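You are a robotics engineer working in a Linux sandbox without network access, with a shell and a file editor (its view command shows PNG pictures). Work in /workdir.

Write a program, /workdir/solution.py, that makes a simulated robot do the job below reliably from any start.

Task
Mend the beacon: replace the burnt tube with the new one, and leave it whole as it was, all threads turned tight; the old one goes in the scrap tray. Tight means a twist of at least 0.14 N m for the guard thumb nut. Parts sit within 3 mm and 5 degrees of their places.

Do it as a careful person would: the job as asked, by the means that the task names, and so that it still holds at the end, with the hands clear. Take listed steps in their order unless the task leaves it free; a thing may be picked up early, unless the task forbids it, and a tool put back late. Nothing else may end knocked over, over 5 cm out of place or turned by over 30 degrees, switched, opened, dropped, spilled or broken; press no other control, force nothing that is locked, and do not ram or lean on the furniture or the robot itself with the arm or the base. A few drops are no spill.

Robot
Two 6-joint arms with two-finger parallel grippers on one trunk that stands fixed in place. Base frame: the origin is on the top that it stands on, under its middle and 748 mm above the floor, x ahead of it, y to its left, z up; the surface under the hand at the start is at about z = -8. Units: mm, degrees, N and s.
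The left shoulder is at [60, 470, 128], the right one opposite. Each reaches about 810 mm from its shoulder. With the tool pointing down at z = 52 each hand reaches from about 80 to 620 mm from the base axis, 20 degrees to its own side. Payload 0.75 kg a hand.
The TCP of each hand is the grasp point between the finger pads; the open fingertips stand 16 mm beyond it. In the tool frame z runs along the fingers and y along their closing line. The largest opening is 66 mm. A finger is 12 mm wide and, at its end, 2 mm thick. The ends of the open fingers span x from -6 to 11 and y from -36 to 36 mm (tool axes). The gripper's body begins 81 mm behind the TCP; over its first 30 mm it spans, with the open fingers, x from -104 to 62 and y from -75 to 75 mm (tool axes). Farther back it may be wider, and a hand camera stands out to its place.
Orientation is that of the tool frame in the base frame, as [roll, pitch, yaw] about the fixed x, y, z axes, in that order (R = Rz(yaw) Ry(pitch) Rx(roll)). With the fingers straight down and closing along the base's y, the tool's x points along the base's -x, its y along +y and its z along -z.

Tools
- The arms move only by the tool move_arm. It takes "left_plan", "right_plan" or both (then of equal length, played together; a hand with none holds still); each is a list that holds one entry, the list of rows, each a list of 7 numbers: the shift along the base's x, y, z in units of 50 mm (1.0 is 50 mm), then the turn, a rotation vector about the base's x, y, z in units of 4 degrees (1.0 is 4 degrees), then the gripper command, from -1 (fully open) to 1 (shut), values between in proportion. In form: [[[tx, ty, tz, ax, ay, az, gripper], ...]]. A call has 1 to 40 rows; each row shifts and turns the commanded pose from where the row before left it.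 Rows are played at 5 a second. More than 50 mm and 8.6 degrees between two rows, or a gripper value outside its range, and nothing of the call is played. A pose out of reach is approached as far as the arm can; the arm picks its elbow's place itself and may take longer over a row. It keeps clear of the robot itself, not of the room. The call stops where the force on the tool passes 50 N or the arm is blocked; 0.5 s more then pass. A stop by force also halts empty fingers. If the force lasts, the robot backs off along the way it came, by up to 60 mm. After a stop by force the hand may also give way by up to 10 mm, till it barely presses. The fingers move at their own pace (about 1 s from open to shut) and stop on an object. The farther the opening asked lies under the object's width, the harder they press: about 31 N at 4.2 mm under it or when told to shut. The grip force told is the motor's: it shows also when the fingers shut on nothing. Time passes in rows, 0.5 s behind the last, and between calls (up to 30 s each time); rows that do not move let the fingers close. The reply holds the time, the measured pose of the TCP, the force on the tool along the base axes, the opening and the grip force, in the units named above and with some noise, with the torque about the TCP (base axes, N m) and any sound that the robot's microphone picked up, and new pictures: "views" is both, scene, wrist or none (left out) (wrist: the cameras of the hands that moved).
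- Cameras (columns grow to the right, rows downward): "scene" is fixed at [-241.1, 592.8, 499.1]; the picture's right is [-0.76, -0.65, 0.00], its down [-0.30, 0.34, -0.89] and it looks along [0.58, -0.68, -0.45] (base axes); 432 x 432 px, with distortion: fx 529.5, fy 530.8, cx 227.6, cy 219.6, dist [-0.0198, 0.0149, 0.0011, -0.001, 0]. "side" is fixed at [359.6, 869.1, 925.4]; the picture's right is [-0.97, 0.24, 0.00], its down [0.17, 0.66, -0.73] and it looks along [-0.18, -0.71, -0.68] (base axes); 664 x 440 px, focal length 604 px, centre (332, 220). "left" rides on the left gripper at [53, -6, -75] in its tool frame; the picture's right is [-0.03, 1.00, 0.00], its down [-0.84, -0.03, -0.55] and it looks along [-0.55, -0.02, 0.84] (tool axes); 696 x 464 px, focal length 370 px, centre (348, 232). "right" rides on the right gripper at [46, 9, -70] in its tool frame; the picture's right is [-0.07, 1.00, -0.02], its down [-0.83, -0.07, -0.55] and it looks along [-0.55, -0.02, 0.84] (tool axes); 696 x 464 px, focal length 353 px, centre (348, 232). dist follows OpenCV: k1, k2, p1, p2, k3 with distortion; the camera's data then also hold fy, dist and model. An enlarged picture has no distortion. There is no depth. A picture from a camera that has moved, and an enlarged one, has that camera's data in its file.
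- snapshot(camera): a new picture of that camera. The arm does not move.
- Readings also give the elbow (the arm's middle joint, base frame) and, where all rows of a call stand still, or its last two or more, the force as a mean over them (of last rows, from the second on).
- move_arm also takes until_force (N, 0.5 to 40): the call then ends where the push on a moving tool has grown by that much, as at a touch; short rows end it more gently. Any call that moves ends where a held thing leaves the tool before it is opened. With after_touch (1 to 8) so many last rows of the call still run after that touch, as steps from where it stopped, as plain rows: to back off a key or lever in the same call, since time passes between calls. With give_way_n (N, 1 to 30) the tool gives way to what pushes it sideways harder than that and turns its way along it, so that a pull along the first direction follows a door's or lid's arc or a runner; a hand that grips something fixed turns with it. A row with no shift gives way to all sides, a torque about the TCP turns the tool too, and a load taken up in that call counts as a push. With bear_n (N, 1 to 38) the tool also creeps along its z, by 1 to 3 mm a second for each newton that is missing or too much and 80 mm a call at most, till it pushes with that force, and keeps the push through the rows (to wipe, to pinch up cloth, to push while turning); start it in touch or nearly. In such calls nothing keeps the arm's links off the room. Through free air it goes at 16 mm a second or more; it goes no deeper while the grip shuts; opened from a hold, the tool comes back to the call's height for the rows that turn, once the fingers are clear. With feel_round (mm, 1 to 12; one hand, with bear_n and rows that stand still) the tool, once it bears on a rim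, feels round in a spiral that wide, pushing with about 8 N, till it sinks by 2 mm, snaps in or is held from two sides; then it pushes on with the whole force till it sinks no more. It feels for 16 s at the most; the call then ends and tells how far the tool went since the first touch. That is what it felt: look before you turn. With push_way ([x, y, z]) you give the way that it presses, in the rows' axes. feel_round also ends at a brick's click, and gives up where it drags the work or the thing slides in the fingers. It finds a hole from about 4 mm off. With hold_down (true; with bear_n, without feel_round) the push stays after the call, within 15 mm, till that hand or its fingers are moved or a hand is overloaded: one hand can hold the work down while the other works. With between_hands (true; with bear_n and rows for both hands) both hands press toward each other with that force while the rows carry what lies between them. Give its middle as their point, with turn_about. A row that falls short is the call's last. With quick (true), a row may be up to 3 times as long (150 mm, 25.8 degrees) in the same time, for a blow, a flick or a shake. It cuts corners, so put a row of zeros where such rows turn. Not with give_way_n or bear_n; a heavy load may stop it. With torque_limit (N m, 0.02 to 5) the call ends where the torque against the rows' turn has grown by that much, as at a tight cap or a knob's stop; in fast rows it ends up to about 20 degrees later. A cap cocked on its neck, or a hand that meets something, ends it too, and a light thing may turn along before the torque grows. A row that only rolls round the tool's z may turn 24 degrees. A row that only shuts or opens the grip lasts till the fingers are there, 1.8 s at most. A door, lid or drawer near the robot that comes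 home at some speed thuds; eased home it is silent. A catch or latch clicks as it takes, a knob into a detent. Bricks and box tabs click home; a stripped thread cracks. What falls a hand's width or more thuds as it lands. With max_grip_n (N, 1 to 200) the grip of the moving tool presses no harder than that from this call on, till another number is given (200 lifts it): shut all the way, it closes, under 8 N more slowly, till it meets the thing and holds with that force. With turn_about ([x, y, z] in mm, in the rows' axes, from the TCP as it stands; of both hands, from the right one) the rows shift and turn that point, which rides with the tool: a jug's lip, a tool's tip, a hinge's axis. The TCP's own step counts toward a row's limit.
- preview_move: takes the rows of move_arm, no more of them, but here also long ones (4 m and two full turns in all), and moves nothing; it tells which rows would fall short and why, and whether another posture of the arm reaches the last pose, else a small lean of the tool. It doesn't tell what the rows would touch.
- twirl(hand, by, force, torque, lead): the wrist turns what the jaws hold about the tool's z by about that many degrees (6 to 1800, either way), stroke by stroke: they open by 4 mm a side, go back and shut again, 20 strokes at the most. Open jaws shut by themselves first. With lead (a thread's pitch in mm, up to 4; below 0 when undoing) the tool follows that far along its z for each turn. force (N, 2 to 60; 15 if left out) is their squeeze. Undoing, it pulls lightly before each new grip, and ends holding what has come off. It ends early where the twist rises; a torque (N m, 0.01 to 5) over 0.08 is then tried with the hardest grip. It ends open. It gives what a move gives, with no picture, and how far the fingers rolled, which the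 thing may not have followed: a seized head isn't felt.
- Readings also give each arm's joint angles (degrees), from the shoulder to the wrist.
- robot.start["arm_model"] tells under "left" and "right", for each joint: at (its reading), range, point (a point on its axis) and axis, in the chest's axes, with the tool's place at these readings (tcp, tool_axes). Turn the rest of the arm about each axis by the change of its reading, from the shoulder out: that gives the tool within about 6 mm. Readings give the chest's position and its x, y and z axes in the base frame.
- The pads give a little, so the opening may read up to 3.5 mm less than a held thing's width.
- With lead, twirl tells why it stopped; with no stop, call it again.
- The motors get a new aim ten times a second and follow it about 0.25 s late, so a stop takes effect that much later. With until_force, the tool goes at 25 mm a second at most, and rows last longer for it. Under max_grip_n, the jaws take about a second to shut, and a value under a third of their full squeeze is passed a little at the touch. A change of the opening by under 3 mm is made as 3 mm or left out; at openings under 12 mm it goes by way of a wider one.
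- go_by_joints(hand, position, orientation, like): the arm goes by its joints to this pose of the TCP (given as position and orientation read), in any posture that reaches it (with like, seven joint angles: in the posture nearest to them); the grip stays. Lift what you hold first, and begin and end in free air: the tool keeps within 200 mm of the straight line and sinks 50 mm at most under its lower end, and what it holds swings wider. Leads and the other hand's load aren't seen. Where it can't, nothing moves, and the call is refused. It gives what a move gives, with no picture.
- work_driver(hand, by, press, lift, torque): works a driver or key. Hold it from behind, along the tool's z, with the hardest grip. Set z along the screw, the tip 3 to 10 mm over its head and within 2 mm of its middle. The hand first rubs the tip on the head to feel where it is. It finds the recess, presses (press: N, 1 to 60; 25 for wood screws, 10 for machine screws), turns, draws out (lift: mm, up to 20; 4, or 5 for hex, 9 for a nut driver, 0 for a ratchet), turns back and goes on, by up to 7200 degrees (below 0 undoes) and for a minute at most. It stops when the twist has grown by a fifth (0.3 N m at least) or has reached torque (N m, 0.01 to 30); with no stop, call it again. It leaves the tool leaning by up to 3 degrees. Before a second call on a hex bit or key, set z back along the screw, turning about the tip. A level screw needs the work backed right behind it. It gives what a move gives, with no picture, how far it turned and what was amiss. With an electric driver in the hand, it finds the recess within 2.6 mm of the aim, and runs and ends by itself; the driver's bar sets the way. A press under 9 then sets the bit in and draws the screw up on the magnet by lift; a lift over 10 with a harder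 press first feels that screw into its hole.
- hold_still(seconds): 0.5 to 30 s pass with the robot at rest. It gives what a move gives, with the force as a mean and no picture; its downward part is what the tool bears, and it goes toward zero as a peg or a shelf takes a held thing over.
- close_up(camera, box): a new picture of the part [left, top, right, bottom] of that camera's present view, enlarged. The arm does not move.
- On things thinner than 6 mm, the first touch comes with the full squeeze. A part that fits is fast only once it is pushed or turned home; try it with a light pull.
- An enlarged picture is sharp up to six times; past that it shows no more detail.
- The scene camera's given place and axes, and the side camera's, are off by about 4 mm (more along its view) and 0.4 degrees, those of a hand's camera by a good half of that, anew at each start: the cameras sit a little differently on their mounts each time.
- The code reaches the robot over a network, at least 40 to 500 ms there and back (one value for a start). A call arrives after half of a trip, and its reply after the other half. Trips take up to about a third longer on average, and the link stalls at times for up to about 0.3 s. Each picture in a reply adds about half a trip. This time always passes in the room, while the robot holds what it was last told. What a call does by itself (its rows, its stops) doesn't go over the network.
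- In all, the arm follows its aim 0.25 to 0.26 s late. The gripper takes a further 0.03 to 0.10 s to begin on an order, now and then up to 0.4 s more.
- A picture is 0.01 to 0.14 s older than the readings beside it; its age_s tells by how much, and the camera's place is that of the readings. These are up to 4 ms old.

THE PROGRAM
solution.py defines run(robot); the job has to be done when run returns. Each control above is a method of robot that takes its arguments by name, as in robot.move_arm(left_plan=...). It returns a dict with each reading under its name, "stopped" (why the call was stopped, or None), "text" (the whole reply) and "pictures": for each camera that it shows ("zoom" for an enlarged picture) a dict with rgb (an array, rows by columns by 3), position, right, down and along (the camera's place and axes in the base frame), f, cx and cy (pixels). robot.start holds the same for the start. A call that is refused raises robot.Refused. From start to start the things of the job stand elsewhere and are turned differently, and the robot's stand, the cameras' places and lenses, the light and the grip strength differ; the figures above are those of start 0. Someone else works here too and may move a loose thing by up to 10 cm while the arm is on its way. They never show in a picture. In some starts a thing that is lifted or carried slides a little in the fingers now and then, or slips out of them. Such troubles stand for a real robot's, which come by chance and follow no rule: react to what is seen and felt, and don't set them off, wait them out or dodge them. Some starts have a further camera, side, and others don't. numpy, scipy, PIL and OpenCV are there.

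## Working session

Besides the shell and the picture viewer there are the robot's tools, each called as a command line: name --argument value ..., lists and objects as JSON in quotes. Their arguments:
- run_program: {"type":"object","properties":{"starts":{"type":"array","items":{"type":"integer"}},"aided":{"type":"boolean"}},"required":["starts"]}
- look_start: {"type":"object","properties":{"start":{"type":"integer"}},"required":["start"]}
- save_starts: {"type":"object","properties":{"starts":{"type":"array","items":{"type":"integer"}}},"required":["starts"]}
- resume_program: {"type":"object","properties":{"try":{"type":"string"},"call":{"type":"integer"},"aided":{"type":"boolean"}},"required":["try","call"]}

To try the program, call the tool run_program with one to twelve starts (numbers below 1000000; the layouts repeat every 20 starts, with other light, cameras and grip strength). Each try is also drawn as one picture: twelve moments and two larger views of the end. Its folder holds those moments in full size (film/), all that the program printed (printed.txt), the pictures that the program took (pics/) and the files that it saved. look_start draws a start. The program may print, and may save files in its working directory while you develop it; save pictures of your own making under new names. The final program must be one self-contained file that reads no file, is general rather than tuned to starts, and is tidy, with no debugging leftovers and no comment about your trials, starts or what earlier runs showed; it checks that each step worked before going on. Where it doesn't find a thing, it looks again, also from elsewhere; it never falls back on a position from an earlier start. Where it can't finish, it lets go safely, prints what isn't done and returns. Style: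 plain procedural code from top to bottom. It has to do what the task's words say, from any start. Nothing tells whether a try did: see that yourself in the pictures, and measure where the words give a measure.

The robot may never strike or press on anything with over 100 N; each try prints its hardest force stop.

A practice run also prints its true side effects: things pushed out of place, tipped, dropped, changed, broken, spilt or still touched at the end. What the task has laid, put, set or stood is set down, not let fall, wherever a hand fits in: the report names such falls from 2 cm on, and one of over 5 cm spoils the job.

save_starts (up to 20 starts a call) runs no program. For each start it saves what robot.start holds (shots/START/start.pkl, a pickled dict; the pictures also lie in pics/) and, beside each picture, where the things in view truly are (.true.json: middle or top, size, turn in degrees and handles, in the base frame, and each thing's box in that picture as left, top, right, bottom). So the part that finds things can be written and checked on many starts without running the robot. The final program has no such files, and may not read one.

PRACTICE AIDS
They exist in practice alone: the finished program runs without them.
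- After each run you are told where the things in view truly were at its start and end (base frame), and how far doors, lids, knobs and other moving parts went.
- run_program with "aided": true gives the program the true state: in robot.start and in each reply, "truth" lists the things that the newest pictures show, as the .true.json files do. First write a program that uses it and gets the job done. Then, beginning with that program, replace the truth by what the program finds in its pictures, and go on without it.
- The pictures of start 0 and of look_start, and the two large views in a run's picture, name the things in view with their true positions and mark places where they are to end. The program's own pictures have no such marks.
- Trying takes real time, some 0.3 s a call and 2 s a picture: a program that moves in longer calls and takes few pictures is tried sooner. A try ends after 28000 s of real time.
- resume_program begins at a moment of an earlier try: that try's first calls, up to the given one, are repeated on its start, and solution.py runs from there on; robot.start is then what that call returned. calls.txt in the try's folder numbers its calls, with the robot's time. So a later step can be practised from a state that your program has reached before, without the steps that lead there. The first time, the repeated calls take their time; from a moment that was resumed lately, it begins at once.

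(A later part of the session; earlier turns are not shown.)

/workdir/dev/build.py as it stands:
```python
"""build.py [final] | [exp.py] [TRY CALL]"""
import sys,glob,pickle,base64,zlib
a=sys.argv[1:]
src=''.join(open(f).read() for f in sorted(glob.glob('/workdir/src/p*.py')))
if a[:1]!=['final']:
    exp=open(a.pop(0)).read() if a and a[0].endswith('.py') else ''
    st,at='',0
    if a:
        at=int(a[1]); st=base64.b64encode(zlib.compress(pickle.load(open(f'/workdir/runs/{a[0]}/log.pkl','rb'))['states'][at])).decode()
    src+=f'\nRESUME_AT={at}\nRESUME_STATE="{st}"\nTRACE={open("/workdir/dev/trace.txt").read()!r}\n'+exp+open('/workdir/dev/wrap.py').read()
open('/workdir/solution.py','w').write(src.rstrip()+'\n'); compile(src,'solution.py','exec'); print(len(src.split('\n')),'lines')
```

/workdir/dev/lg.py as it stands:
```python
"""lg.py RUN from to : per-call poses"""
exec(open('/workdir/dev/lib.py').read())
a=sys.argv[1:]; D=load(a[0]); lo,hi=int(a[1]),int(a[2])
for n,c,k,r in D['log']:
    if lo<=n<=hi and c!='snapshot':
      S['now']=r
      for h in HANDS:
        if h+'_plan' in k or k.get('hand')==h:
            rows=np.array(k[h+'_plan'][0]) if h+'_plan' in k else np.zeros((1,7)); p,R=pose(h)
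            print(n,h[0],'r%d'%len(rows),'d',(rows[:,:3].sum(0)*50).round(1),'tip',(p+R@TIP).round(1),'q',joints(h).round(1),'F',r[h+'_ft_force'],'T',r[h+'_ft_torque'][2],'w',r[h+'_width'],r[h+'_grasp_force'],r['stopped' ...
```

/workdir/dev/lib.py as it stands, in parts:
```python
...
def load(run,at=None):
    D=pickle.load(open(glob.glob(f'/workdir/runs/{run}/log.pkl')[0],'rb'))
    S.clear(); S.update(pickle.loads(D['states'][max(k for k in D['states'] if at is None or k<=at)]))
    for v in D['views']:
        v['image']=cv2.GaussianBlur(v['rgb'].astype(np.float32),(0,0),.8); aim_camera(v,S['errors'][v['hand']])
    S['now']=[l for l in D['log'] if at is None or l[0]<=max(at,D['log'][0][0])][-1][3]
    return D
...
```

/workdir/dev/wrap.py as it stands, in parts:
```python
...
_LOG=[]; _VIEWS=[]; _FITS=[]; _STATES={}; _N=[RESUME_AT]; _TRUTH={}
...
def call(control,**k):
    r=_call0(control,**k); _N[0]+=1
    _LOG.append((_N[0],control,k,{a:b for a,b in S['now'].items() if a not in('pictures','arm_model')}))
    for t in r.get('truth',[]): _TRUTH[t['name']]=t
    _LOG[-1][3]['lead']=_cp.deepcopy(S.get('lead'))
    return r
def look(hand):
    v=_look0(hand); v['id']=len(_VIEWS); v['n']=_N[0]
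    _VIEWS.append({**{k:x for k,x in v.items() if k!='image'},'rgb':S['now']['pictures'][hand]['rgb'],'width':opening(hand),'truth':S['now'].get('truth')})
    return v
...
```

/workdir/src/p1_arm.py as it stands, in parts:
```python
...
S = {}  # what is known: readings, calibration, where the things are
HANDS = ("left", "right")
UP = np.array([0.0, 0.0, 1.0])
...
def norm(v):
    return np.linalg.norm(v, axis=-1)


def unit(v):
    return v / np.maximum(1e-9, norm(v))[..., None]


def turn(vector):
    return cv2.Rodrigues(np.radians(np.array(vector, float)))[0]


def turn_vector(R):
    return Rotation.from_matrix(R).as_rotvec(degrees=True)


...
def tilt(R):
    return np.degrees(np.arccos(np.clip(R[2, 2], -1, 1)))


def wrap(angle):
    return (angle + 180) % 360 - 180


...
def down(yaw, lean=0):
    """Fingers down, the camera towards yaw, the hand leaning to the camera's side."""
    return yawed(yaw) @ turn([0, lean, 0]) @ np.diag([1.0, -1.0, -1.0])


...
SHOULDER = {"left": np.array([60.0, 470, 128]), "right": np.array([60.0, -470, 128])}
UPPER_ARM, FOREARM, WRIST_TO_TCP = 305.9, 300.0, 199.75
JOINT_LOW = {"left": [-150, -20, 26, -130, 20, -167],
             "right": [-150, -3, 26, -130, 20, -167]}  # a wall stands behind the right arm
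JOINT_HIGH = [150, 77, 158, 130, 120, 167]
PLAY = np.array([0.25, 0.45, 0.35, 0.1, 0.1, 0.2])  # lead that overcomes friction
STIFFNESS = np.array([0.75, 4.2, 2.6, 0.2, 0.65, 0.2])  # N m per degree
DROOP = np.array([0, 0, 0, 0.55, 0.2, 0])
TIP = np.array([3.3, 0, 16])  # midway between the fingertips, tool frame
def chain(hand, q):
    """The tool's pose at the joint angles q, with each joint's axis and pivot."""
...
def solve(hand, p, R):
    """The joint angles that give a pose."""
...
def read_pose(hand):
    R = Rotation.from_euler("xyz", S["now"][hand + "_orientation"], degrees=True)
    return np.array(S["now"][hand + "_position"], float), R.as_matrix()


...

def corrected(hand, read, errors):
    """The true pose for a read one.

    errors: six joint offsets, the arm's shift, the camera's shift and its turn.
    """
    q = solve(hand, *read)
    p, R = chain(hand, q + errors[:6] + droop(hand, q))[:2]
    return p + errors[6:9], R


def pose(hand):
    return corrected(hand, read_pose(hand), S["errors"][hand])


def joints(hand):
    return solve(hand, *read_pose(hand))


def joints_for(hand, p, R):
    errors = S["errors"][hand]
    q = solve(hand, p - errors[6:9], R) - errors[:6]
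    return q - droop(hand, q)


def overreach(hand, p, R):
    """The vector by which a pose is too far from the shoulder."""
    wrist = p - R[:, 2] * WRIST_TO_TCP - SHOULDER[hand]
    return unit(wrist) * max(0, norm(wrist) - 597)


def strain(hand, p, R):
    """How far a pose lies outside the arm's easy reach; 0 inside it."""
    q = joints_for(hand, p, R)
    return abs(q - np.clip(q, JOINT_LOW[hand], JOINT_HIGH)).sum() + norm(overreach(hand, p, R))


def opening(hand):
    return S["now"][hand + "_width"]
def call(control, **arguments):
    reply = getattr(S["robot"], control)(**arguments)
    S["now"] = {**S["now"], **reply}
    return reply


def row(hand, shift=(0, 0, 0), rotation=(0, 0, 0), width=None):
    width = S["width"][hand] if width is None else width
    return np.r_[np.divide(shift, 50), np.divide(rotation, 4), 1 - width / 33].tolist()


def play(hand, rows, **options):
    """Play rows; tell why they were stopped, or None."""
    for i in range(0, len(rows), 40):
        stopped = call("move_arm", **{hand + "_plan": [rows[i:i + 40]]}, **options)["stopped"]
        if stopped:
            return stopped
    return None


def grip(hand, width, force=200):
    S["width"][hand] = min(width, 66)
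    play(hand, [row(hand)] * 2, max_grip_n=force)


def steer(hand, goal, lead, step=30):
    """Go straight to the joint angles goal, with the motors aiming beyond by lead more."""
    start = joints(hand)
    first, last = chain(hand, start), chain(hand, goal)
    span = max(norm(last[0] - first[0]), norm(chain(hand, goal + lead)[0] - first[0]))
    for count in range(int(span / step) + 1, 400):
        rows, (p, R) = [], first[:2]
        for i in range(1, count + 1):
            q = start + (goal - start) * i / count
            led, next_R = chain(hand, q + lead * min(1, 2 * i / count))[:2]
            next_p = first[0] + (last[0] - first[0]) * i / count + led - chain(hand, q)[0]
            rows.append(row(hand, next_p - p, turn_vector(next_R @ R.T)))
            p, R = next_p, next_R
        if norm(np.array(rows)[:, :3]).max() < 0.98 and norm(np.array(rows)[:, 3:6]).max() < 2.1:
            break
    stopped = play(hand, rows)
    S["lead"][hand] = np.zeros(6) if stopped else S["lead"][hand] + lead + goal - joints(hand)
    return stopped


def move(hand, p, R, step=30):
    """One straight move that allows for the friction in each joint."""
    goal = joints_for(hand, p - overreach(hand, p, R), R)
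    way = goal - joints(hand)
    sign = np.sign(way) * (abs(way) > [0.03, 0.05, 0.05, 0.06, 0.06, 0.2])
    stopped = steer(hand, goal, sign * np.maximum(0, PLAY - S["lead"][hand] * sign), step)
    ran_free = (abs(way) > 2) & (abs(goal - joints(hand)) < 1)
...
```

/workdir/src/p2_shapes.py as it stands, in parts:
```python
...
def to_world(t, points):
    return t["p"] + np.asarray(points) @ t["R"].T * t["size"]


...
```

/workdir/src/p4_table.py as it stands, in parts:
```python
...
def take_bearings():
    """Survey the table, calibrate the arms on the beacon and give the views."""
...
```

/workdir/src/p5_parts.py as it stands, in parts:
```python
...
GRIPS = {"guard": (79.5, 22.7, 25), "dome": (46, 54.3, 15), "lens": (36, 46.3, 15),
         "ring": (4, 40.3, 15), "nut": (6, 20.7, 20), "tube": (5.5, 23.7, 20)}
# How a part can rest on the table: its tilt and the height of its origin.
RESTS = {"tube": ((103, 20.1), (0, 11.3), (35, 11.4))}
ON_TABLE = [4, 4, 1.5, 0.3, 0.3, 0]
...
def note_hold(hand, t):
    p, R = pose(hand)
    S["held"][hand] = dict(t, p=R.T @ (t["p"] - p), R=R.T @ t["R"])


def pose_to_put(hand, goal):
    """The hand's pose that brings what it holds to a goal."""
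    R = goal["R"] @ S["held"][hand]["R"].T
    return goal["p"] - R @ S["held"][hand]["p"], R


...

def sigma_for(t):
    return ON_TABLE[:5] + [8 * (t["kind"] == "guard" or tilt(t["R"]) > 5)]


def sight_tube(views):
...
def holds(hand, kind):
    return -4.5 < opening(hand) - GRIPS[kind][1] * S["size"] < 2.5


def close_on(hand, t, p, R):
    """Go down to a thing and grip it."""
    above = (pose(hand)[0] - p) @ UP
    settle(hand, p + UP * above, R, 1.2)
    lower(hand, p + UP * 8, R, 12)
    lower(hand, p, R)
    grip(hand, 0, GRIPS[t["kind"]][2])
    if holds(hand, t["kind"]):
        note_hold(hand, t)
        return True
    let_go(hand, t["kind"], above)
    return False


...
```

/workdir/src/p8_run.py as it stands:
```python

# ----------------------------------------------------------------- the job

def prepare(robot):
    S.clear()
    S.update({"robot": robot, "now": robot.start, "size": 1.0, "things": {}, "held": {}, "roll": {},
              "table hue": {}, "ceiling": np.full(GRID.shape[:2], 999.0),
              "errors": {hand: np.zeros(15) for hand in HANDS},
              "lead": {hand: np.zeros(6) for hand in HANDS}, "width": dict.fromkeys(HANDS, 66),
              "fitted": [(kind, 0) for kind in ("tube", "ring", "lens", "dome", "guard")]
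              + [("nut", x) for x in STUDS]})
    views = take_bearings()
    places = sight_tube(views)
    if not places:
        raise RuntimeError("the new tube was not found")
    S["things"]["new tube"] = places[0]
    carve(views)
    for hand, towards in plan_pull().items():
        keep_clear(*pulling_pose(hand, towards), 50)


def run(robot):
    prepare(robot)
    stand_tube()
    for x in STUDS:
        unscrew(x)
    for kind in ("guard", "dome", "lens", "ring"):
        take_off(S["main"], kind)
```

```bash
cd /workdir && ls runs | tail -12; cat > dev/sag.py <<'E'
exec(open('/workdir/dev/lib.py').read())
from scipy.optimize import least_squares
def data(run,h,last=10**6):
    D=load(run)
    S['now']=pickle.load(open('/workdir/shots/%s/start.pkl'%run.split('start')[1],'rb')); p,R=read_pose(h); q0=joints(h); R=down(180); out=[]
    for n,c,k,r in D['log']:
        if h+'_plan' in k:
            for row_ in k[h+'_plan'][0]:
                p=p+np.array(row_[:3])*50; R=turn(np.array(row_[3:6])*4)@R
            S['now']=r; q=joints(h)
            if r['stopped'] or 'reach' in r['text'] or n>last: break
            out.append((n,p,R,q,q-q0)); q0=q
    return out
if __name__=='__main__':
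  for run,h,last in (('018_start2','left',180),('018_start14','right',67)):
    d=data(run,h,last)
    Q=np.array([x[3] for x in d]); W=np.array([x[4] for x in d])
    use=abs(W)>1
    def res(x,full=False):
        L=np.array([solve(h,p+x[:3],R)-q for n,p,R,q,w in d])
        r=L-x[3:9]-np.sign(W)*x[9:15]
        return L if full else (r*use).ravel()
    x=least_squares(res,np.zeros(15),loss='soft_l1',f_scale=.1).x
    print(run,h,'off',x[:3],'bias',x[3:9],'play',x[9:15]); r=res(x).reshape(-1,6); print('rms',np.sqrt((r**2).sum(0)/use.sum(0)))
    L=res(x,True)
    for i in range(min(len(d),30)): print(d[i][0],Q[i].round(0),np.sign(W[i]).astype(int)*use[i],L[i].round(2))
E
python dev/sag.py
```

```text
016_start1
016_start10
016_start14
016_start16
016_start2
016_start3
017_start1
017_start14
017_start17
017_start2
018_start14
018_start2
018_start2 left off [-0.65  0.68  5.98] bias [ 0.06 -0.66 -0.46 -0.08 -0.1   0.15] play [0.29 0.65 0.33 0.21 0.05 0.43]
rms [0.22 0.41 0.46 0.36 0.41 0.28]
1 [ -9.   8.  63.   0. 111.  -9.] [ 0 -1 -1  0  1  0] [-0.06 -1.39 -0.79 -0.04 -0.14 -0.13]
3 [-43.  24.  44.  -7. 120. -46.] [-1  1 -1 -1  1 -1] [-0.03  0.61 -2.62 -0.05  0.79 -0.13]
5 [-63.  26.  39. -10. 119. -67.] [-1  1 -1 -1  0 -1] [-0.32 -0.1  -1.03  0.08 -0.3  -0.68]
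7 [-86.  19.  50.   0. 111. -86.] [-1 -1  1  1 -1 -1] [ 0.1  -1.49 -0.2   0.59  0.02 -0.18]
9 [-70.   6.  67. -22. 113. -79.] [ 1 -1  1 -1  1  1] [ 0.58 -1.6   0.58 -0.64  0.02  0.7 ]
11 [-46.   4.  69. -13. 119. -51.] [ 1 -1  1  1  1  1] [ 0.13  0.06 -1.15 -0.1  -0.11  0.29]
13 [-17.  -1.  71.  -1. 109. -17.] [ 1 -1  1  1 -1  1] [ 0.1  -0.43 -0.93  0.12  0.02  0.46]
27 [-58. -12.  85.   0. 106. -54.] [-1 -1  1  1 -1 -1] [-0.61 -0.89  0.66  0.35 -0.85 -0.63]
28 [-118.   -0.  105.   29.   85. -150.] [-1  1  1  1 -1 -1] [-0.53  0.34 -0.39  0.86  0.21 -0.86]
30 [-39. -14. 108. -30.  86. -66.] [ 1 -1  1 -1  0  1] [ 0.32 -0.87  0.06 -0.66 -0.3   0.42]
32 [-100.  -16.  108.   14.   86.  -52.] [-1 -1  0  1  0  1] [-0.48 -0.61  0.11  0.59 -0.58 -0.08]
34 [-42. -16. 109. -17.  86.  56.] [ 1  0  0 -1  0  1] [ 0.87 -0.01 -0.36 -0.91  0.29  1.15]
36 [-104.  -12.  106.   29.   87.   68.] [-1  1 -1  1  0  1] [-0.2  -0.83 -0.03  0.42  0.06  0.5 ]
38 [-24.   0. 103. -32.  85. 153.] [ 1  1 -1 -1 -1  1] [ 0.7  -0.46  0.04 -0.55  0.64  0.8 ]
40 [-33.  -1.  74.   1. 105. -29.] [-1  0 -1  1  1 -1] [-0.14 -0.65 -0.59 -0.09 -0.37 -0.43]
41 [-20.   3.  70.  -0. 107. -18.] [ 1  1 -1 -1  1  1] [ 0.64 -0.35 -0.83 -0.32  0.01  0.79]
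53 [-20.   3.  70.  -1. 107. -18.] [0 0 0 0 0 0] [ 0.62 -0.41 -0.7  -0.19 -0.12  0.7 ]
54 [-4. 14. 97. -1. 69.  2.] [ 1  1  1  0 -1  1] [ 0.32 -0.16 -0.01 -0.16 -0.42  0.37]
56 [-4. 14. 97. -1. 68.  2.] [0 0 0 0 0 0] [ 0.33 -0.17 -0.14 -0.15  0.03  0.36]
57 [-11.  22.  99.  14.  59.  87.] [-1  1  1  1 -1  1] [-0.23 -0.17  0.04  0.1  -0.21  0.55]
59 [-11.  22. 100.  15.  58.  87.] [ 0  0  0  0 -1  0] [-0.14 -0.78  0.26  0.18 -0.46 -0.16]
60 [-11.  24. 102.  15.  54.  85.] [ 0  1  1  0 -1 -1] [ 0.31 -0.15  0.04  0.31 -0.08 -0.02]
61 [-11.  25. 102.  16.  52.  84.] [ 0  1  0  0 -1 -1] [ 0.36  0.01 -0.03  0.12 -0.12  0.25]
62 [-11.  26. 102.  16.  52.  84.] [0 0 0 0 0 0] [ 0.41 -0.25 -0.08  0.1  -0.2   0.28]
63 [-11.  24. 101.  15.  57.  86.] [ 0 -1 -1  0  1  1] [ 0.37 -1.44 -0.83 -0.04 -0.22  0.6 ]
65 [-11.  20.  97.  14.  65.  88.] [ 0 -1 -1 -1  1  1] [ 0.26 -1.18 -0.88 -0.03 -0.28  0.34]
66 [-20.  26. 106. -56.  72. 129.] [-1  1  1 -1  1  1] [-0.29 -0.56  0.37 -1.08  0.1   0.6 ]
67 [-21.  31. 108. -59.  69. 138.] [ 0  1  1 -1 -1  1] [-0.35  0.03 -0.28 -0.43  0.35  0.27]
69 [-21.  33. 106. -57.  70. 135.] [ 0  1 -1  1  0 -1] [-0.26 -0.07 -0.94 -0.28  0.6  -0.39]
70 [-21.  35. 105. -58.  69. 135.] [0 1 0 0 0 0] [ 0.31 -0.18 -0.77 -0.46  0.16  0.42]
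018_start14 right off [-1.23  1.19  1.66] bias [ 0.1  -0.75 -0.19  0.12 -0.33  0.72] play [0.23 0.45 0.59 0.23 0.22 0.47]
rms [0.13 0.52 0.44 0.21 0.23 0.19]
2 [  0. -11.  81.  -0. 111.  -0.] [ 0 -1  1  0  1  0] [ 0.41 -0.92  0.43  0.01 -0.21  1.02]
15 [ 43.  24.  43.   7. 120.  46.] [ 1  1 -1  1  1  1] [ 0.4  -0.01 -1.07  0.26  0.09  1.14]
17 [ 63.  26.  40.  10. 119.  67.] [ 1  1 -1  1 -1  1] [ 0.13 -0.31 -0.53  0.38 -0.55  1.  ]
19 [ 85.  18.  50.   0. 111.  85.] [ 1 -1  1 -1 -1  1] [ 0.37 -1.17  0.01 -0.5  -0.49  1.22]
21 [ 70.   6.  67.  22. 112.  79.] [-1 -1  1  1  0 -1] [-0.11 -1.42  0.73  0.58 -0.47  0.21]
23 [ 47.   4.  69.  13. 118.  52.] [-1 -1  1 -1  1 -1] [-0.32 -0.18 -0.53 -0.02 -0.27 -0.  ]
25 [ 29.   0.  70.   1. 109.  29.] [-1 -1  1 -1 -1 -1] [ 0.11 -1.18  0.48 -0.24 -0.7   0.4 ]
42 [ 54.  25.  47.  -1. 108.  54.] [ 1  1 -1 -1  0  1] [ 0.4   0.28 -1.71 -0.09  0.34  1.22]
43 [  64.   31.   75.    8.   34. -110.] [ 1  1  1  1 -1 -1] [ 0.29 -0.13 -0.1   0.48 -0.74 -0.31]
45 [ 76.  50.  30. -18.  78. -70.] [ 1  1 -1 -1  1  1] [ 0.09 -0.16 -1.49 -0.22  0.19  1.29]
47 [ 75.  52.  25.  -3.  76. 105.] [ 0  1 -1  1 -1  1] [-0.2  -1.33  0.08  0.24 -0.47  1.24]
49 [ 75.  30.  74.  -7.  32. 111.] [ 0 -1  1 -1 -1  1] [ 0.42 -1.91  0.38 -0.65 -1.08  1.34]
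51 [ 58.  23.  45.   3. 110.  60.] [-1 -1 -1  1  1 -1] [-0.05 -0.27 -0.59 -0.03 -0.06  0.34]
52 [ 28.   2.  70.   0. 109.  29.] [-1 -1  1 -1 -1 -1] [-0.25 -1.28  0.56  0.06 -0.34  0.11]
53 [ 28.   1.  70.   0. 109.  29.] [0 0 0 0 0 0] [-0.22 -1.15  0.38  0.06 -0.29  0.23]
54 [54. 42. 52.  0. 82. -1.] [ 1  1 -1  0 -1 -1] [ 0.38 -0.58 -0.35  0.01 -0.72  0.43]
55 [54. 42. 54. -0. 81. -2.] [0 0 1 0 0 0] [ 0.5  -2.24  0.85 -0.25 -0.78  1.2 ]
57 [54. 42. 55. -1. 80. -1.] [0 0 0 0 0 0] [ 0.45 -2.02  0.34  0.06 -0.59  0.99]
58 [51. 50. 50. 11. 78. 82.] [-1  1 -1  1 -1  1] [-0.15 -0.42 -0.83  0.28 -0.27  1.19]
60 [50. 50. 52. 12. 78. 82.] [0 0 1 1 0 0] [-0.18 -2.24  0.55  0.45 -0.56  0.14]
61 [50. 48. 53. 13. 78. 80.] [ 0 -1  1  0  0 -1] [-0.15 -2.29  0.66  0.1  -0.8   0.38]
62 [50. 49. 55. 11. 76. 80.] [ 0  1  1 -1 -1  0] [ 0.34 -0.44  0.19  0.02 -0.6   0.39]
63 [50. 51. 57. 12. 72. 79.] [ 0  1  1  1 -1  0] [ 0.38 -0.43  0.35  0.4  -0.73  0.12]
64 [50. 51. 58. 13. 70. 79.] [ 0  0  1  0 -1  0] [ 0.39 -0.43 -0.06  0.07 -0.35  0.22]
65 [50. 52. 58. 12. 69. 78.] [ 0  1  0 -1 -1  0] [ 0.42 -0.19 -0.25 -0.09 -0.08  0.46]
66 [50. 52. 59. 11. 69. 78.] [0 0 0 0 0 0] [ 0.41 -0.21 -0.33  0.06 -0.23  0.71]
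67 [50. 52. 52. 10. 73. 81.] [ 0  0 -1 -1  1  1] [ 0.42 -2.   -0.81  0.05 -0.26  0.94]
```

```bash
cd /workdir && cat > dev/sag.py <<'E'
exec(open('/workdir/dev/lib.py').read())
from scipy.optimize import least_squares
def data(run,h,last=10**6):
    D=load(run)
    S['now']=pickle.load(open('/workdir/shots/%s/start.pkl'%run.split('start')[1],'rb')); p,R=read_pose(h); q0=joints(h); R=down(180); out=[]
    for n,c,k,r in D['log']:
        if h+'_plan' in k:
            path=[]
            for row_ in k[h+'_plan'][0]:
                p=p+np.array(row_[:3])*50; R=turn(np.array(row_[3:6])*4)@R; path.append(solve(h,p,R))
            S['now']=r; q=joints(h)
            if r['stopped'] or 'reach' in r['text'] or n>last: break
            path=np.array([out[-1][5] if out else q0]+path); w=np.zeros(6)
            for j in range(6):
                d=np.diff(path[:,j])[::-1]
                for x in d:
                    if x*d[0]<=0: break
                    w[j]+=x
            w=np.where(abs(q-q0)>.3,w,0)*((abs(w)>2)|(len(path)<4)&(w*(q-q0)>0))
            out.append((n,p,R,q,w,path[-1],np.diff(path,axis=0)[-1])); q0=q
    return out
def loads(h,q):
    p,R,ax,pv=chain(h,q)
    pts=[pv[2],pv[3],p,p+R[:,0]*100]
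    return np.array([[np.cross(pt-pv[j],-UP)@ax[j]/300 for j in range(6)] for pt in pts])
if __name__=='__main__':
  for run,h,last in (('018_start2','left',180),('018_start14','right',67),('017_start1','right',99),('017_start17','right',99)):
    d=data(run,h,last)
    Q=np.array([x[3] for x in d]); W=np.array([x[4] for x in d]); V=np.array([x[6] for x in d]); G=np.array([loads(h,q) for q in Q])
    use=abs(W)>0
    def res(x,full=False):
        L=np.array([solve(h,e[1]+x[:3],e[2]@turn(x[15:18]))-e[3] for e in d])
        r=L-np.sign(W)*(x[9:15]+x[3:9]*abs(G[:,2]))-x[18:24]*G[:,2]-x[24:30]*V
        return (L,r) if full else np.r_[(r*use).ravel(),x*.01]
    x=least_squares(res,np.zeros(30),loss='soft_l1',f_scale=.05).x
    print(run,h,'off',x[:3],x[15:18],'play',x[9:15],'+',x[3:9],'sag',x[18:24],'v',x[24:]); L,r=res(x,True); r=r*use; print('rms',np.sqrt((r**2).sum(0)/use.sum(0)),'med',[np.median(abs(r[use[:,j],j])).round(2) for j in range(6)])
    if run=='018_start2':
      for i in range(min(len(d),30)): print(d[i][0],Q[i].round(0),np.sign(W[i]).astype(int)*use[i],L[i].round(2),r[i].round(2))
E
python dev/sag.py
```

```text
018_start2 left off [-1.21  0.96  6.58] [-0.07  0.12 -0.06] play [ 0.22 -0.36  0.23 -0.01 -0.01  0.17] + [ 0.    0.74  0.01  0.33  0.48 -0.  ] sag [ 0.   -0.71 -0.49 -0.27 -0.6  -0.  ] v [0.04 0.1  0.11 0.09 0.03 0.05]
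rms [0.2  0.56 0.3  0.31 0.35 0.2 ] med [np.float64(0.1), np.float64(0.18), np.float64(0.13), np.float64(0.12), np.float64(0.16), np.float64(0.16)]
1 [ -9.   8.  63.   0. 111.  -9.] [-1 -1 -1  0  1 -1] [-0.06 -1.38 -0.93  0.01  0.11 -0.17] [ 0.17 -0.12  0.09  0.   -0.    0.01]
3 [-43.  24.  44.  -7. 120. -46.] [-1  1 -1 -1  1 -1] [-0.04  0.64 -2.77 -0.11  1.04 -0.23] [ 0.39  0.44 -1.33  0.01  0.87  0.18]
5 [-63.  26.  39. -10. 119. -67.] [-1  1 -1 -1  0 -1] [-0.33 -0.06 -1.21 -0.03 -0.07 -0.83] [ 0.09  0.11 -0.26  0.08 -0.   -0.42]
7 [-86.  19.  50.   0. 111. -86.] [-1 -1  1  1 -1 -1] [ 0.08 -1.45 -0.39  0.47  0.23 -0.3 ] [ 0.64  0.18 -0.44  0.18  0.28  0.17]
9 [-70.   6.  67. -22. 113. -79.] [ 1 -1  1 -1  0  1] [ 0.55 -1.59  0.48 -0.77  0.19  0.53] [ 0.07 -0.08 -0.01  0.03  0.    0.22]
11 [-46.   4.  69. -13. 119. -51.] [1 0 0 1 1 1] [ 0.11  0.07 -1.25 -0.18  0.11  0.16] [-0.36  0.   -0.   -0.38 -0.04 -0.32]
13 [-17.  -1.  71.  -1. 109. -17.] [ 1  0  0  1 -1  1] [ 0.1  -0.42 -1.07  0.15  0.27  0.41] [-0.39  0.   -0.   -0.12  0.35 -0.09]
27 [-58. -12.  85.   0. 106. -54.] [-1 -1  1  0 -1 -1] [-0.64 -0.87  0.52  0.3  -0.6  -0.73] [-0.01 -0.1   0.6   0.   -0.57 -0.16]
28 [-118.   -0.  105.   29.   85. -150.] [-1  1  1  1 -1 -1] [-0.59  0.27 -0.48  0.73  0.31 -0.87] [-0.04  0.27 -0.55  0.11  0.41 -0.06]
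30 [-39. -14. 108. -30.  86. -66.] [ 1 -1  1 -1 -1  1] [ 0.35 -0.92  0.01 -0.74 -0.08  0.34] [-0.23 -0.01  0.01 -0.01 -0.06 -0.26]
32 [-100.  -16.  108.   14.   86.  -52.] [-1 -1  0  1  0  1] [-0.6  -0.56 -0.05  0.55 -0.32 -0.22] [-0.12  0.21  0.    0.1  -0.   -0.41]
34 [-42. -16. 109. -17.  86.  56.] [ 1  0  0 -1  0  1] [ 0.71 -0.13 -0.42 -0.77  0.42  0.88] [ 0.15  0.    0.   -0.29  0.    0.01]
36 [-104.  -12.  106.   29.   87.   68.] [-1  0  1  1 -1  1] [-0.45 -0.88 -0.06  0.55  0.24  0.26] [-0.01 -0.    0.02 -0.01  0.26  0.04]
38 [-24.   0. 103. -32.  85. 153.] [ 1  1  1 -1 -1  1] [ 0.71 -0.69  0.14 -0.55  0.61  0.68] [ 0.19 -0.42  0.12  0.18  0.64  0.14]
40 [-33.  -1.  74.   1. 105. -29.] [-1  0 -1  1  1 -1] [-0.16 -0.64 -0.72 -0.09 -0.11 -0.5 ] [ 0.09  0.    0.11 -0.21 -0.12  0.05]
41 [-20.   3.  70.  -0. 107. -18.] [ 1  1 -1 -1  1  1] [ 0.64 -0.34 -0.96 -0.29  0.26  0.73] [ 0.12 -0.1  -0.07 -0.25  0.25  0.29]
53 [-20.   3.  70.  -1. 107. -18.] [0 0 0 0 0 0] [ 0.61 -0.41 -0.84 -0.16  0.14  0.65] [ 0.  0. -0. -0.  0.  0.]
54 [-4. 14. 97. -1. 69.  2.] [ 1  1  1  0 -1  1] [ 0.32 -0.24 -0.04 -0.08 -0.2   0.28] [ 0.03 -0.19  0.01 -0.   -0.09  0.02]
56 [-4. 14. 97. -1. 68.  2.] [0 0 0 0 0 0] [ 0.33 -0.24 -0.18 -0.07  0.25  0.28] [ 0.  0.  0. -0.  0.  0.]
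57 [-11.  22.  99.  14.  59.  87.] [-1  1  1  1 -1  1] [-0.26 -0.36  0.2   0.23 -0.23  0.4 ] [-0.02 -0.08  0.35  0.06 -0.22 -0.07]
59 [-11.  22. 100.  15.  58.  87.] [ 0  0  1  1 -1  0] [-0.17 -0.97  0.42  0.31 -0.48 -0.32] [-0.   -0.    0.5   0.19 -0.44 -0.  ]
60 [-11.  24. 102.  15.  54.  85.] [ 0  1  1  1 -1 -1] [ 0.28 -0.35  0.21  0.46 -0.11 -0.19] [ 0.   -0.31  0.22  0.35 -0.04  0.03]
61 [-11.  25. 102.  16.  52.  84.] [ 0  1  1  1 -1 -1] [ 0.33 -0.18  0.15  0.27 -0.15  0.08] [ 0.   -0.01  0.22  0.15 -0.1   0.28]
62 [-11.  26. 102.  16.  52.  84.] [0 0 0 0 0 0] [ 0.38 -0.44  0.09  0.25 -0.23  0.11] [ 0.  0.  0.  0. -0.  0.]
63 [-11.  24. 101.  15.  57.  86.] [ 0 -1 -1  0  1  0] [ 0.34 -1.63 -0.67  0.1  -0.24  0.44] [ 0.   -0.13  0.03  0.   -0.3   0.  ]
65 [-11.  20.  97.  14.  65.  88.] [ 0 -1 -1 -1  1  1] [ 0.22 -1.36 -0.74  0.09 -0.3   0.21] [ 0.    0.26  0.17  0.14 -0.42 -0.01]
66 [-20.  26. 106. -56.  72. 129.] [-1  1  1 -1 -1  1] [-0.31 -0.81  0.53 -1.02  0.01  0.44] [-0.   -0.58  0.35 -0.07 -0.01  0.02]
67 [-21.  31. 108. -59.  69. 138.] [-1  1  1 -1 -1  1] [-0.37 -0.22 -0.09 -0.39  0.24  0.13] [-0.14 -0.17 -0.08 -0.09  0.22 -0.21]
69 [-21.  33. 106. -57.  70. 135.] [-1  1 -1  1  1 -1] [-0.28 -0.32 -0.75 -0.24  0.49 -0.52] [-0.04 -0.21  0.03 -0.43  0.06 -0.19]
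70 [-21.  35. 105. -58.  69. 135.] [ 0  1 -1 -1 -1  1] [ 0.29 -0.43 -0.58 -0.42  0.05  0.3 ] [ 0.   -0.23 -0.02 -0.17  0.02  0.06]
018_start14 right off [-0.61  1.05  2.76] [-0.01  0.13 -0.57] play [0.28 0.11 0.52 0.18 0.16 0.28] + [-0.    0.29 -0.04 -0.56  0.29 -0.  ] sag [-0.   -0.53 -0.55 -1.99 -0.32 -0.  ] v [-0.01  0.06  0.07  0.03  0.04  0.04]
rms [0.13 0.22 0.26 0.16 0.2  0.13] med [np.float64(0.05), np.float64(0.1), np.float64(0.09), np.float64(0.09), np.float64(0.13), np.float64(0.06)]
017_start1 right off [-0.42  0.75  8.51] [-0.15 -0.05 -0.22] play [0.21 0.62 1.15 0.11 0.29 0.17] + [ 0.    0.08 -0.53  0.41 -0.36  0.  ] sag [-0.   -0.66 -0.56 -0.66 -0.46 -0.  ] v [-0.01 -0.02 -0.02  0.04  0.01  0.04]
rms [0.15 0.13 0.21 0.1  0.16 0.12] med [np.float64(0.07), np.float64(0.06), np.float64(0.13), np.float64(0.05), np.float64(0.06), np.float64(0.04)]
017_start17 right off [-1.06 -0.91  6.13] [ 0.15  0.13 -0.13] play [ 0.44  0.4   0.01  0.08 -0.07  0.53] + [ 0.    0.08  0.05  0.8   0.03 -0.  ] sag [ 0.   -0.71 -0.22  0.3  -0.66  0.  ] v [-0.01 -0.01  0.06  0.07  0.02  0.  ]
rms [0.21 0.19 0.4  0.14 0.34 0.24] med [np.float64(0.06), np.float64(0.16), np.float64(0.09), np.float64(0.09), np.float64(0.06), np.float64(0.17)]
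```

```bash
cd /workdir && python - <<'E'
import re
s=open('src/p1_arm.py').read()
s=s.replace('''PLAY = np.array([0.25, 0.45, 0.35, 0.1, 0.1, 0.2])  # lead that overcomes friction
''','''PLAY = np.outer([-1, 1], [0.25, 0.55, 0.38, 0.12, 0.12, 0.25])  # leads that overcome friction
SAG = np.array([0, 2.2, 1.7, 1.7, 1.7, 0]) / 1000  # degrees per mm of lever
''')
s=s.replace('''def corrected(hand, read, errors):''','''def sag(hand, q):
    """How far the motors have to aim beyond q to bear the arm's weight."""
    p, _, axes, pivots = chain(hand, q)
    return SAG * np.cross(axes, p - pivots)[:, 2]


def corrected(hand, read, errors):''')
s=s.replace('''    q = joints_for(hand, p, R)
    return abs(q - np.clip(q, JOINT_LOW[hand], JOINT_HIGH)).sum() + norm(overreach(hand, p, R))
''','''    q = joints_for(hand, p, R)
    arm = np.linspace(SHOULDER[hand], p - R[:, 2] * WRIST_TO_TCP, 25)
    by_mast = max(0, 78 - norm(arm[:, :2] - [-10, 0]).min())
    return abs(q - np.clip(q, JOINT_LOW[hand], JOINT_HIGH)).sum() + norm(overreach(hand, p, R)) + by_mast
''')
i=s.index('def play(hand'); 
s=s[:i]+'''def play(hand, rows, **options):
    """Play rows and keep track of the motors' aim; tell why the rows were stopped, or None."""
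    for i in range(0, len(rows), 40):
        reply = call("move_arm", **{hand + "_plan": [rows[i:i + 40]]}, **options)
        p, R = S["aim"][hand]
        for played in np.array(rows[i:i + 40]):
            p, R = p + 50 * played[:3], turn(4 * played[3:6]) @ R
        stopped = reply["stopped"] or "out of reach" * ("out of reach" in reply["text"])
        S["aim"][hand] = read_pose(hand) if stopped else (p, R)
        if stopped:
            return stopped
    return None


def grip(hand, width, force=200):
    S["width"][hand] = min(width, 66)
    play(hand, [row(hand)] * 2, max_grip_n=force)


def plan_rows(hand, goal, step, push=0):
    """Rows that lead straight to the joint angles goal, and the lead against friction at their end.

    push: how much farther the motors are to aim in order to bear on something.
    """
    start, bounds = joints(hand), S["play"][hand]
    first, last = chain(hand, start)[0], chain(hand, goal)[0]
    excess = wrap(solve(hand, *S["aim"][hand]) - start - sag(hand, start))
    pushed = excess - np.clip(excess, *bounds)
    span = max(norm(last - first), norm(chain(hand, goal + push)[0] - chain(hand, start + pushed)[0]))
    count = int(span / step) + 1
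    while True:
        rows, (p, R), q, lead = [], S["aim"][hand], start, excess - pushed
        for share in np.arange(1, count + 1) / count:
            next_q = solve(hand, first + (last - first) * share, chain(hand, start + (goal - start) * share)[1])
            q, lead = next_q, np.clip(lead + 12 * wrap(next_q - q), *bounds)
            aim = chain(hand, q + sag(hand, q) + lead + pushed + (push - pushed) * share)
            rows.append(row(hand, aim[0] - p, turn_vector(aim[1] @ R.T)))
            p, R = aim[:2]
        sizes = np.maximum(norm(np.array(rows)[:, :3]) / 0.98, norm(np.array(rows)[:, 3:6]) / 2.1)
        if sizes.max() < 1 or count > 200:
            return rows + [row(hand)] * int(sizes[-1] > 0.3), lead
        count = max(count + 1, int(count * np.median(sizes)))


def move(hand, p, R, step=30):
    """One straight move; how it falls short teaches the friction in each joint."""
    goal = joints_for(hand, p - overreach(hand, p, R), R)
    rows, lead = plan_rows(hand, goal, step)
    stopped = play(hand, rows)
    if not stopped:
        used = S["play"][hand] == lead
        learnt = S["play"][hand] + (used + 0.4 * used[::-1]) * wrap(goal - joints(hand))
        low, high = np.clip(learnt, PLAY - PLAY[1] - 0.5, PLAY + PLAY[1] + 0.5)
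        S["play"][hand] = np.array([np.minimum(low, high - 0.05), np.maximum(high, low + 0.05)])
    return stopped


def settle(hand, p, R, within=0.6, tries=6, point=TIP):
    """Move until a point of the tool rests sideways within a tolerance of its aim."""
    for _ in range(tries):
        at, now_R = pose(hand)
        miss = at + now_R @ point - p - R @ point
        if norm(miss[:2]) < within and abs(miss[2]) < 2.5 * within \\
                and norm(turn_vector(R @ now_R.T)) < 1:
            return
        move(hand, p, R)


def lower(hand, p, R, step=5, way=-UP):
    """Creep along a line to p. Tell how far short the hand stayed on meeting something."""
    short, stalls, free = (p - pose(hand)[0]) @ way, 0, S["play"][hand]
    while short > 0.6 and stalls < 2:
        stride = min(step, short)
        move(hand, p - way * (short - stride), R)
        left = (p - pose(hand)[0]) @ way
        stalls = stalls + 1 if short - left < 0.25 * stride else 0
        if short - left > 0.8 * stride:
            free = S["play"][hand]
        short = left
    S["play"][hand] = free
    return short


def press(hand, p, R, force, point=TIP):
    """Keep a pose against something while a point of the tool bears on it with a force."""
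    goal = joints_for(hand, p, R)
    at, now_R, axes, pivots = chain(hand, goal)
    push = np.cross(axes, at + now_R @ point - pivots) @ force / 1000 / STIFFNESS
    return play(hand, plan_rows(hand, goal, 6, push)[0] + [row(hand)])


def ease(hand):
    """Take back the push that the motors have built up."""
    play(hand, plan_rows(hand, joints(hand), 8)[0])


def rise(hand, by, step=30):
    p, R = pose(hand)
    move(hand, p + UP * by, R, step)
'''
open('src/p1_arm.py','w').write(s)
s=open('src/p5_parts.py').read()
s=re.sub(r'def ease\(hand\):.*?\n\n\n','',s,flags=re.S)
s=s.replace('''    if holds(hand, t["kind"]):
        note_hold(hand, t)
        return True''','''    if holds(hand, t["kind"]):
        note_hold(hand, t)
        centre_hold(hand)
        return True''')
s=s.replace('''def pose_to_put(''','''def centre_hold(hand):
    """The fingers bring a round thing's axis into the plane between them."""
    t = S["held"][hand]
    axis = t["R"][:, 2]
    gripped = to_world(t, UP * (GRIPS[t["kind"]][0] + 5)) * [1, 0, 1]
    t["R"] = turn(np.degrees(np.cross(axis, unit(axis * [1, 0, 1])))) @ t["R"]
    t["p"] = t["p"] + gripped - to_world(t, UP * (GRIPS[t["kind"]][0] + 5))


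def pose_to_put(''')
s=s.replace('''def sigma_for(t):
    return ON_TABLE[:5] + [8 * (t["kind"] == "guard" or tilt(t["R"]) > 5)]''','''def sigma_for(t):
    if tilt(t["R"]) > 10:
        return [4, 4, 1.5, 3, 3, 8]
    return ON_TABLE[:5] + [8 * (t["kind"] == "guard")]''')
s=s.replace('(35, 11.4)','(37, 12)')
open('src/p5_parts.py','w').write(s)
s=open('src/p8_run.py').read()
s=s.replace('''"lead": {hand: np.zeros(6) for hand in HANDS}, ''','''"play": dict.fromkeys(HANDS, PLAY), ''')
s=s.replace('''    views = take_bearings()''','''    S["aim"] = {hand: (read_pose(hand)[0] + UP * 6, down(180)) for hand in HANDS}
    views = take_bearings()''')
open('src/p8_run.py','w').write(s)
s=open('dev/wrap.py').read()
s=s.replace("""    _LOG[-1][3]['lead']=_cp.deepcopy(S.get('lead'))""","""    _LOG[-1][3]['lead']=_cp.deepcopy(S.get('play')); _LOG[-1][3]['goal']=_GOAL.pop() if _GOAL else None""")
s=s.replace("def look(hand):","""_GOAL=[]; _move0=move
def move(hand,p,R,step=30):
    _GOAL[:]=[(np.array(p,float),R)]; return _move0(hand,p,R,step)
def look(hand):""")
open('dev/wrap.py','w').write(s)
s=open('dev/lg.py').read()
s=s.replace("""'q',joints(h).round(1),""","""'miss',(p+R@TIP-r['goal'][0]-r['goal'][1]@TIP).round(1) if r.get('goal') else '-','q',joints(h).round(0),""").replace("r['lead'][h].round(1)","r['lead'][h].round(1).ravel()")
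open('dev/lg.py','w').write(s)
E
python dev/build.py
```

```text
1379 lines
```

run_program --starts '[2,14]' --aided true

```text
start 2: the program ran to its end; ended at 198 s after 145 calls; force stops 0; side effects: the hand isn't clear of beacon base; picture: runs/019_start2/film.png
truly, at the start (base frame, mm): beacon base middle [157.0, 206.0, 25.0], turned -96.0 degrees; new tube middle [436.0, 444.0, 13.0], turned -146.0 degrees; amber dome middle [157.0, 206.0, 67.0], turned -96.0 degrees; wire guard middle [157.0, 206.0, 80.0], turned -96.0 degrees; guard thumb nut middle [163.0, 263.0, 46.0], turned 36.0 degrees; guard thumb nut middle [152.0, 148.0, 46.0], turned 144.0 degrees; scrap top [406.0, -192.0, 2.0], turned -71.0 degrees; spare tube holder middle [334.0, 418.0, 7.0], turned -121.0 degrees; alarm clock middle [652.0, -440.0, 75.0], turned -127.0 degrees; scrap tray middle [406.0, -192.0, 17.0], turned -71.0 degrees; fuse bin middle [490.0, 631.0, 65.0], turned -90.0 degrees; leaflet middle [521.0, 130.0, 134.0], turned -86.0 degrees
truly, at the end (base frame, mm): beacon base middle [157.0, 206.0, 25.0], turned -96.0 degrees; new tube middle [303.0, 189.0, 28.0], turned 74.0 degrees; amber dome middle [157.0, 206.0, 67.0], turned -96.0 degrees; wire guard middle [157.0, 206.0, 80.0], turned -96.0 degrees; guard thumb nut middle [163.0, 263.0, 46.0], turned 36.0 degrees; guard thumb nut middle [152.0, 148.0, 46.0], turned 144.0 degrees; scrap top [406.0, -192.0, 2.0], turned -71.0 degrees; spare tube holder middle [334.0, 418.0, 7.0], turned -121.0 degrees; scrap tray middle [406.0, -192.0, 17.0], turned -71.0 degrees; leaflet middle [521.0, 130.0, 134.0], turned -86.0 degrees; alarm clock middle [652.0, -440.0, 75.0], turned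 -127.0 degrees
>
[99 149s]   close_on(left <tube [299.2 192.5   7.6] yaw -117.1 tilt 40.1 m 0.78> [293.2  183.04  28.29]) -> False
[102 154s]   see({..} <tube [299.4 192.3   7.7] yaw -123.3 tilt 39.4 m 0.80>) -> <tube [302.8 191.4   7.8] yaw -116.7 tilt 39.7 m 0.85>
[102 154s]   find(left new tube) -> <tube [302.8 191.4   7.8] yaw -116.7 tilt 39.7 m 0.85>
[105 158s]   see({..} <tube [302.8 191.4   7.8] yaw -116.7 tilt 39.7 m 0.85>) -> <tube [302.7 191.4   7.9] yaw -116.0 tilt 40.4 m 0.71>
[111 164s]   close_on(left <tube [302.7 191.4   7.9] yaw -116.0 tilt 40.4 m 0.71> [297.41 181.39  28.55]) -> True
[113 165s]   check_hold(left {..}) -> True
[113 165s]   standing_place(left) -> <tube [300. 190.   7.] yaw -123.4 tilt 0.0 m -1.00>
[115 167s]   check_hold(left {..}) -> True
[126 179s]   set_down(left new tube <tube [300. 190.   7.] yaw -123.4 tilt 0.0 m -1.00>) -> None
[129 183s]   see({..} <tube [300.9 189.2   7. ] yaw -123.4 tilt 0.0 m -1.00>) -> <tube [299.7 193.    6.7] yaw -123.4 tilt 0.0 m 0.78>
[129 183s]   find(left new tube) -> <tube [299.7 193.    6.7] yaw -123.4 tilt 0.0 m 0.78>
[129 183s]   stand_tube() -> None
[129 183s] MARK unscrew(60)
[133 188s]   follow_base({..}) -> True
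[144 198s]   follow_base({..} (<nut [148.2 150.2  35.5] yaw -95.2 tilt 0.0 m 0.80>)) -> True
[144 198s]   nut_rise({..} 60 0) -> [ 0.25 -0.18 -1.15]
Traceback (most recent call last):
  File "solution.py", line 1375, in run
    (globals().get('experiment') or _run0)(robot)
    ~~~~~~~~~~~~~~~~~~~~~~~~~~~~~~~~~~~~~~^^^^^^^
  File "solution.py", line 1302, in run
    unscrew(x)
    ~~~~~~~^^^
  File "solution.py", line 1364, in g
    r=f(*a,**k); say(' '*2+name+_brief(a),'->',_brief(r)); return r
  File "solution.py", line 1168, in unscrew
    strokes(hand, -1, 6, 20)
    ~~~~~~~^^^^^^^^^^^^^^^^^
  File "solution.py", line 1144, in strokes
    return play(hand, (there + back) * count, max_grip_n=200)
  File "solution.py", line 174, in play
    reply = call("move_arm", **{hand + "_plan": [rows[i:i + 40]]}, **options)
  File "solution.py", line 1317, in call
    r=_call0(control,**k); _N[0]+=1
  File "solution.py", line 161, in call
    reply = getattr(S["robot"], control)(**arguments)
Refused: 1.0073172396310301 is not a number from -1 to 1

[144 198s] MARK end
real 146.24954462051392 cpu 24.058292958

start 14: the program ran to its end; ended at 603 s after 369 calls; force stops 1, the hardest at 60 N; side effects: beacon nut was turned back after it was tightened; picture: runs/019_start14/film.png
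truly, at the start (base frame, mm): beacon base middle [298.0, 183.0, 24.0], turned -96.0 degrees; new tube middle [369.0, -46.0, 11.0], turned -76.0 degrees; amber dome middle [299.0, 184.0, 69.0], turned -96.0 degrees; wire guard middle [298.0, 183.0, 83.0], turned -96.0 degrees; guard thumb nut middle [305.0, 244.0, 47.0], turned 127.0 degrees; guard thumb nut middle [291.0, 121.0, 45.0], turned -96.0 degrees; scrap top [305.0, -173.0, -2.0], turned -64.0 degrees; spare tube holder middle [478.0, 242.0, 5.0], turned -123.0 degrees; alarm clock middle [546.0, -604.0, 67.0], turned -112.0 degrees; scrap tray middle [305.0, -173.0, 11.0], turned -64.0 degrees
truly, at the end (base frame, mm): beacon base middle [95.0, 279.0, 24.0], turned -137.0 degrees; new tube middle [145.0, 108.0, 27.0], turned 29.0 degrees; amber dome middle [95.0, 278.0, 69.0], turned -141.0 degrees; wire guard middle [96.0, 279.0, 83.0], turned -137.0 degrees; guard thumb nut middle [329.0, 161.0, 2.0], turned -100.0 degrees; guard thumb nut middle [50.0, 237.0, 52.0], turned -117.0 degrees; scrap top [305.0, -173.0, -2.0], turned -64.0 degrees; spare tube holder middle [478.0, 242.0, 5.0], turned -123.0 degrees; scrap tray middle [305.0, -173.0, 11.0], turned -64.0 degrees; leaflet middle [576.0, -124.0, 125.0], turned -103.0 degrees
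.76>)) -> True
[282 470s]   nut_rise({..} -60 3.71) -> [ 0.79 -0.4   3.86]
[285 479s]   follow_base({..} (<nut [275.8 263.4  41. ] yaw -136.8 tilt 0.0 m 0.80>)) -> True
[285 479s]   nut_rise({..} -60 4.24) -> [ 0.96 -0.39  4.24]
[288 488s]   follow_base({..} (<nut [277.2 261.7  41.8] yaw -136.8 tilt 0.0 m 0.79>)) -> True
[288 488s]   nut_rise({..} -60 4.77) -> [ 0.78 -0.37  4.93]
[291 498s]   follow_base({..} (<nut [278.5 261.   42.1] yaw -137.8 tilt 0.0 m 0.74>)) -> True
[291 498s]   nut_rise({..} -60 5.30) -> [ 0.45 -0.37  5.16]
[295 508s]   follow_base({..} (<nut [278.2 261.3  42.1] yaw -138.3 tilt 0.0 m 0.82>)) -> True
[295 508s]   nut_rise({..} -60 5.30) -> [ 0.72 -0.44  5.15]
[304 516s]   check_hold(left {..}) -> True
[304 516s]   parking_place(left nut) -> <nut [325.  160.   -6.7] yaw 101.6 tilt 0.0 m -1.00>
[308 521s]   check_hold(left {..}) -> True
[318 531s]   set_down(left nut 2 <nut [325.  160.   -6.7] yaw 101.6 tilt 0.0 m -1.00>) -> None
[318 531s]   unscrew(-60) -> None
[318 531s] MARK take_off(left guard)
[322 537s]   follow_base({..}) -> True
[334 549s]   close_on(left <guard [232.2 220.8  33.9] yaw -138.0 tilt 0.0 m 0.60> [234.37 218.33 131.5 ]) -> True
[344 557s]   check_hold(left {..}) -> True
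[344 557s]   parking_place(left guard) -> <guard [100.  280.   -6.1] yaw -139.2 tilt 0.0 m -1.00>
[347 561s]   check_hold(left {..}) -> True
[356 570s]   set_down(left guard <guard [100.  280.   -6.1] yaw -139.2 tilt 0.0 m -1.00>) -> None
[356 570s]   take_off(left guard) -> None
[356 570s] MARK take_off(left dome)
[359 574s]   follow_base({..}) -> False
[361 576s]   follow_base({..} () 120) -> False
[363 581s]   follow_base({..} () 120) -> False
[365 586s]   follow_base({..} () 120) -> False
[367 594s]   follow_base({..} () 120) -> False
[369 602s]   follow_base({..} () 120) -> False
Traceback (most recent call last):
  File "solution.py", line 1375, in run
    (globals().get('experiment') or _run0)(robot)
    ~~~~~~~~~~~~~~~~~~~~~~~~~~~~~~~~~~~~~~^^^^^^^
  File "solution.py", line 1304, in run
    take_off(S["main"], kind)
    ~~~~~~~~^^^^^^^^^^^^^^^^^
  File "solution.py", line 1364, in g
    r=f(*a,**k); say(' '*2+name+_brief(a),'->',_brief(r)); return r
  File "solution.py", line 1088, in take_off
    find_base(hand)
    ~~~~~~~~~^^^^^^
  File "solution.py", line 944, in find_base
    raise RuntimeError("the beacon's base was not found")
RuntimeError: the beacon's base was not found

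[369 602s] MARK end
real 691.9503710269928 cpu 51.803814604
```

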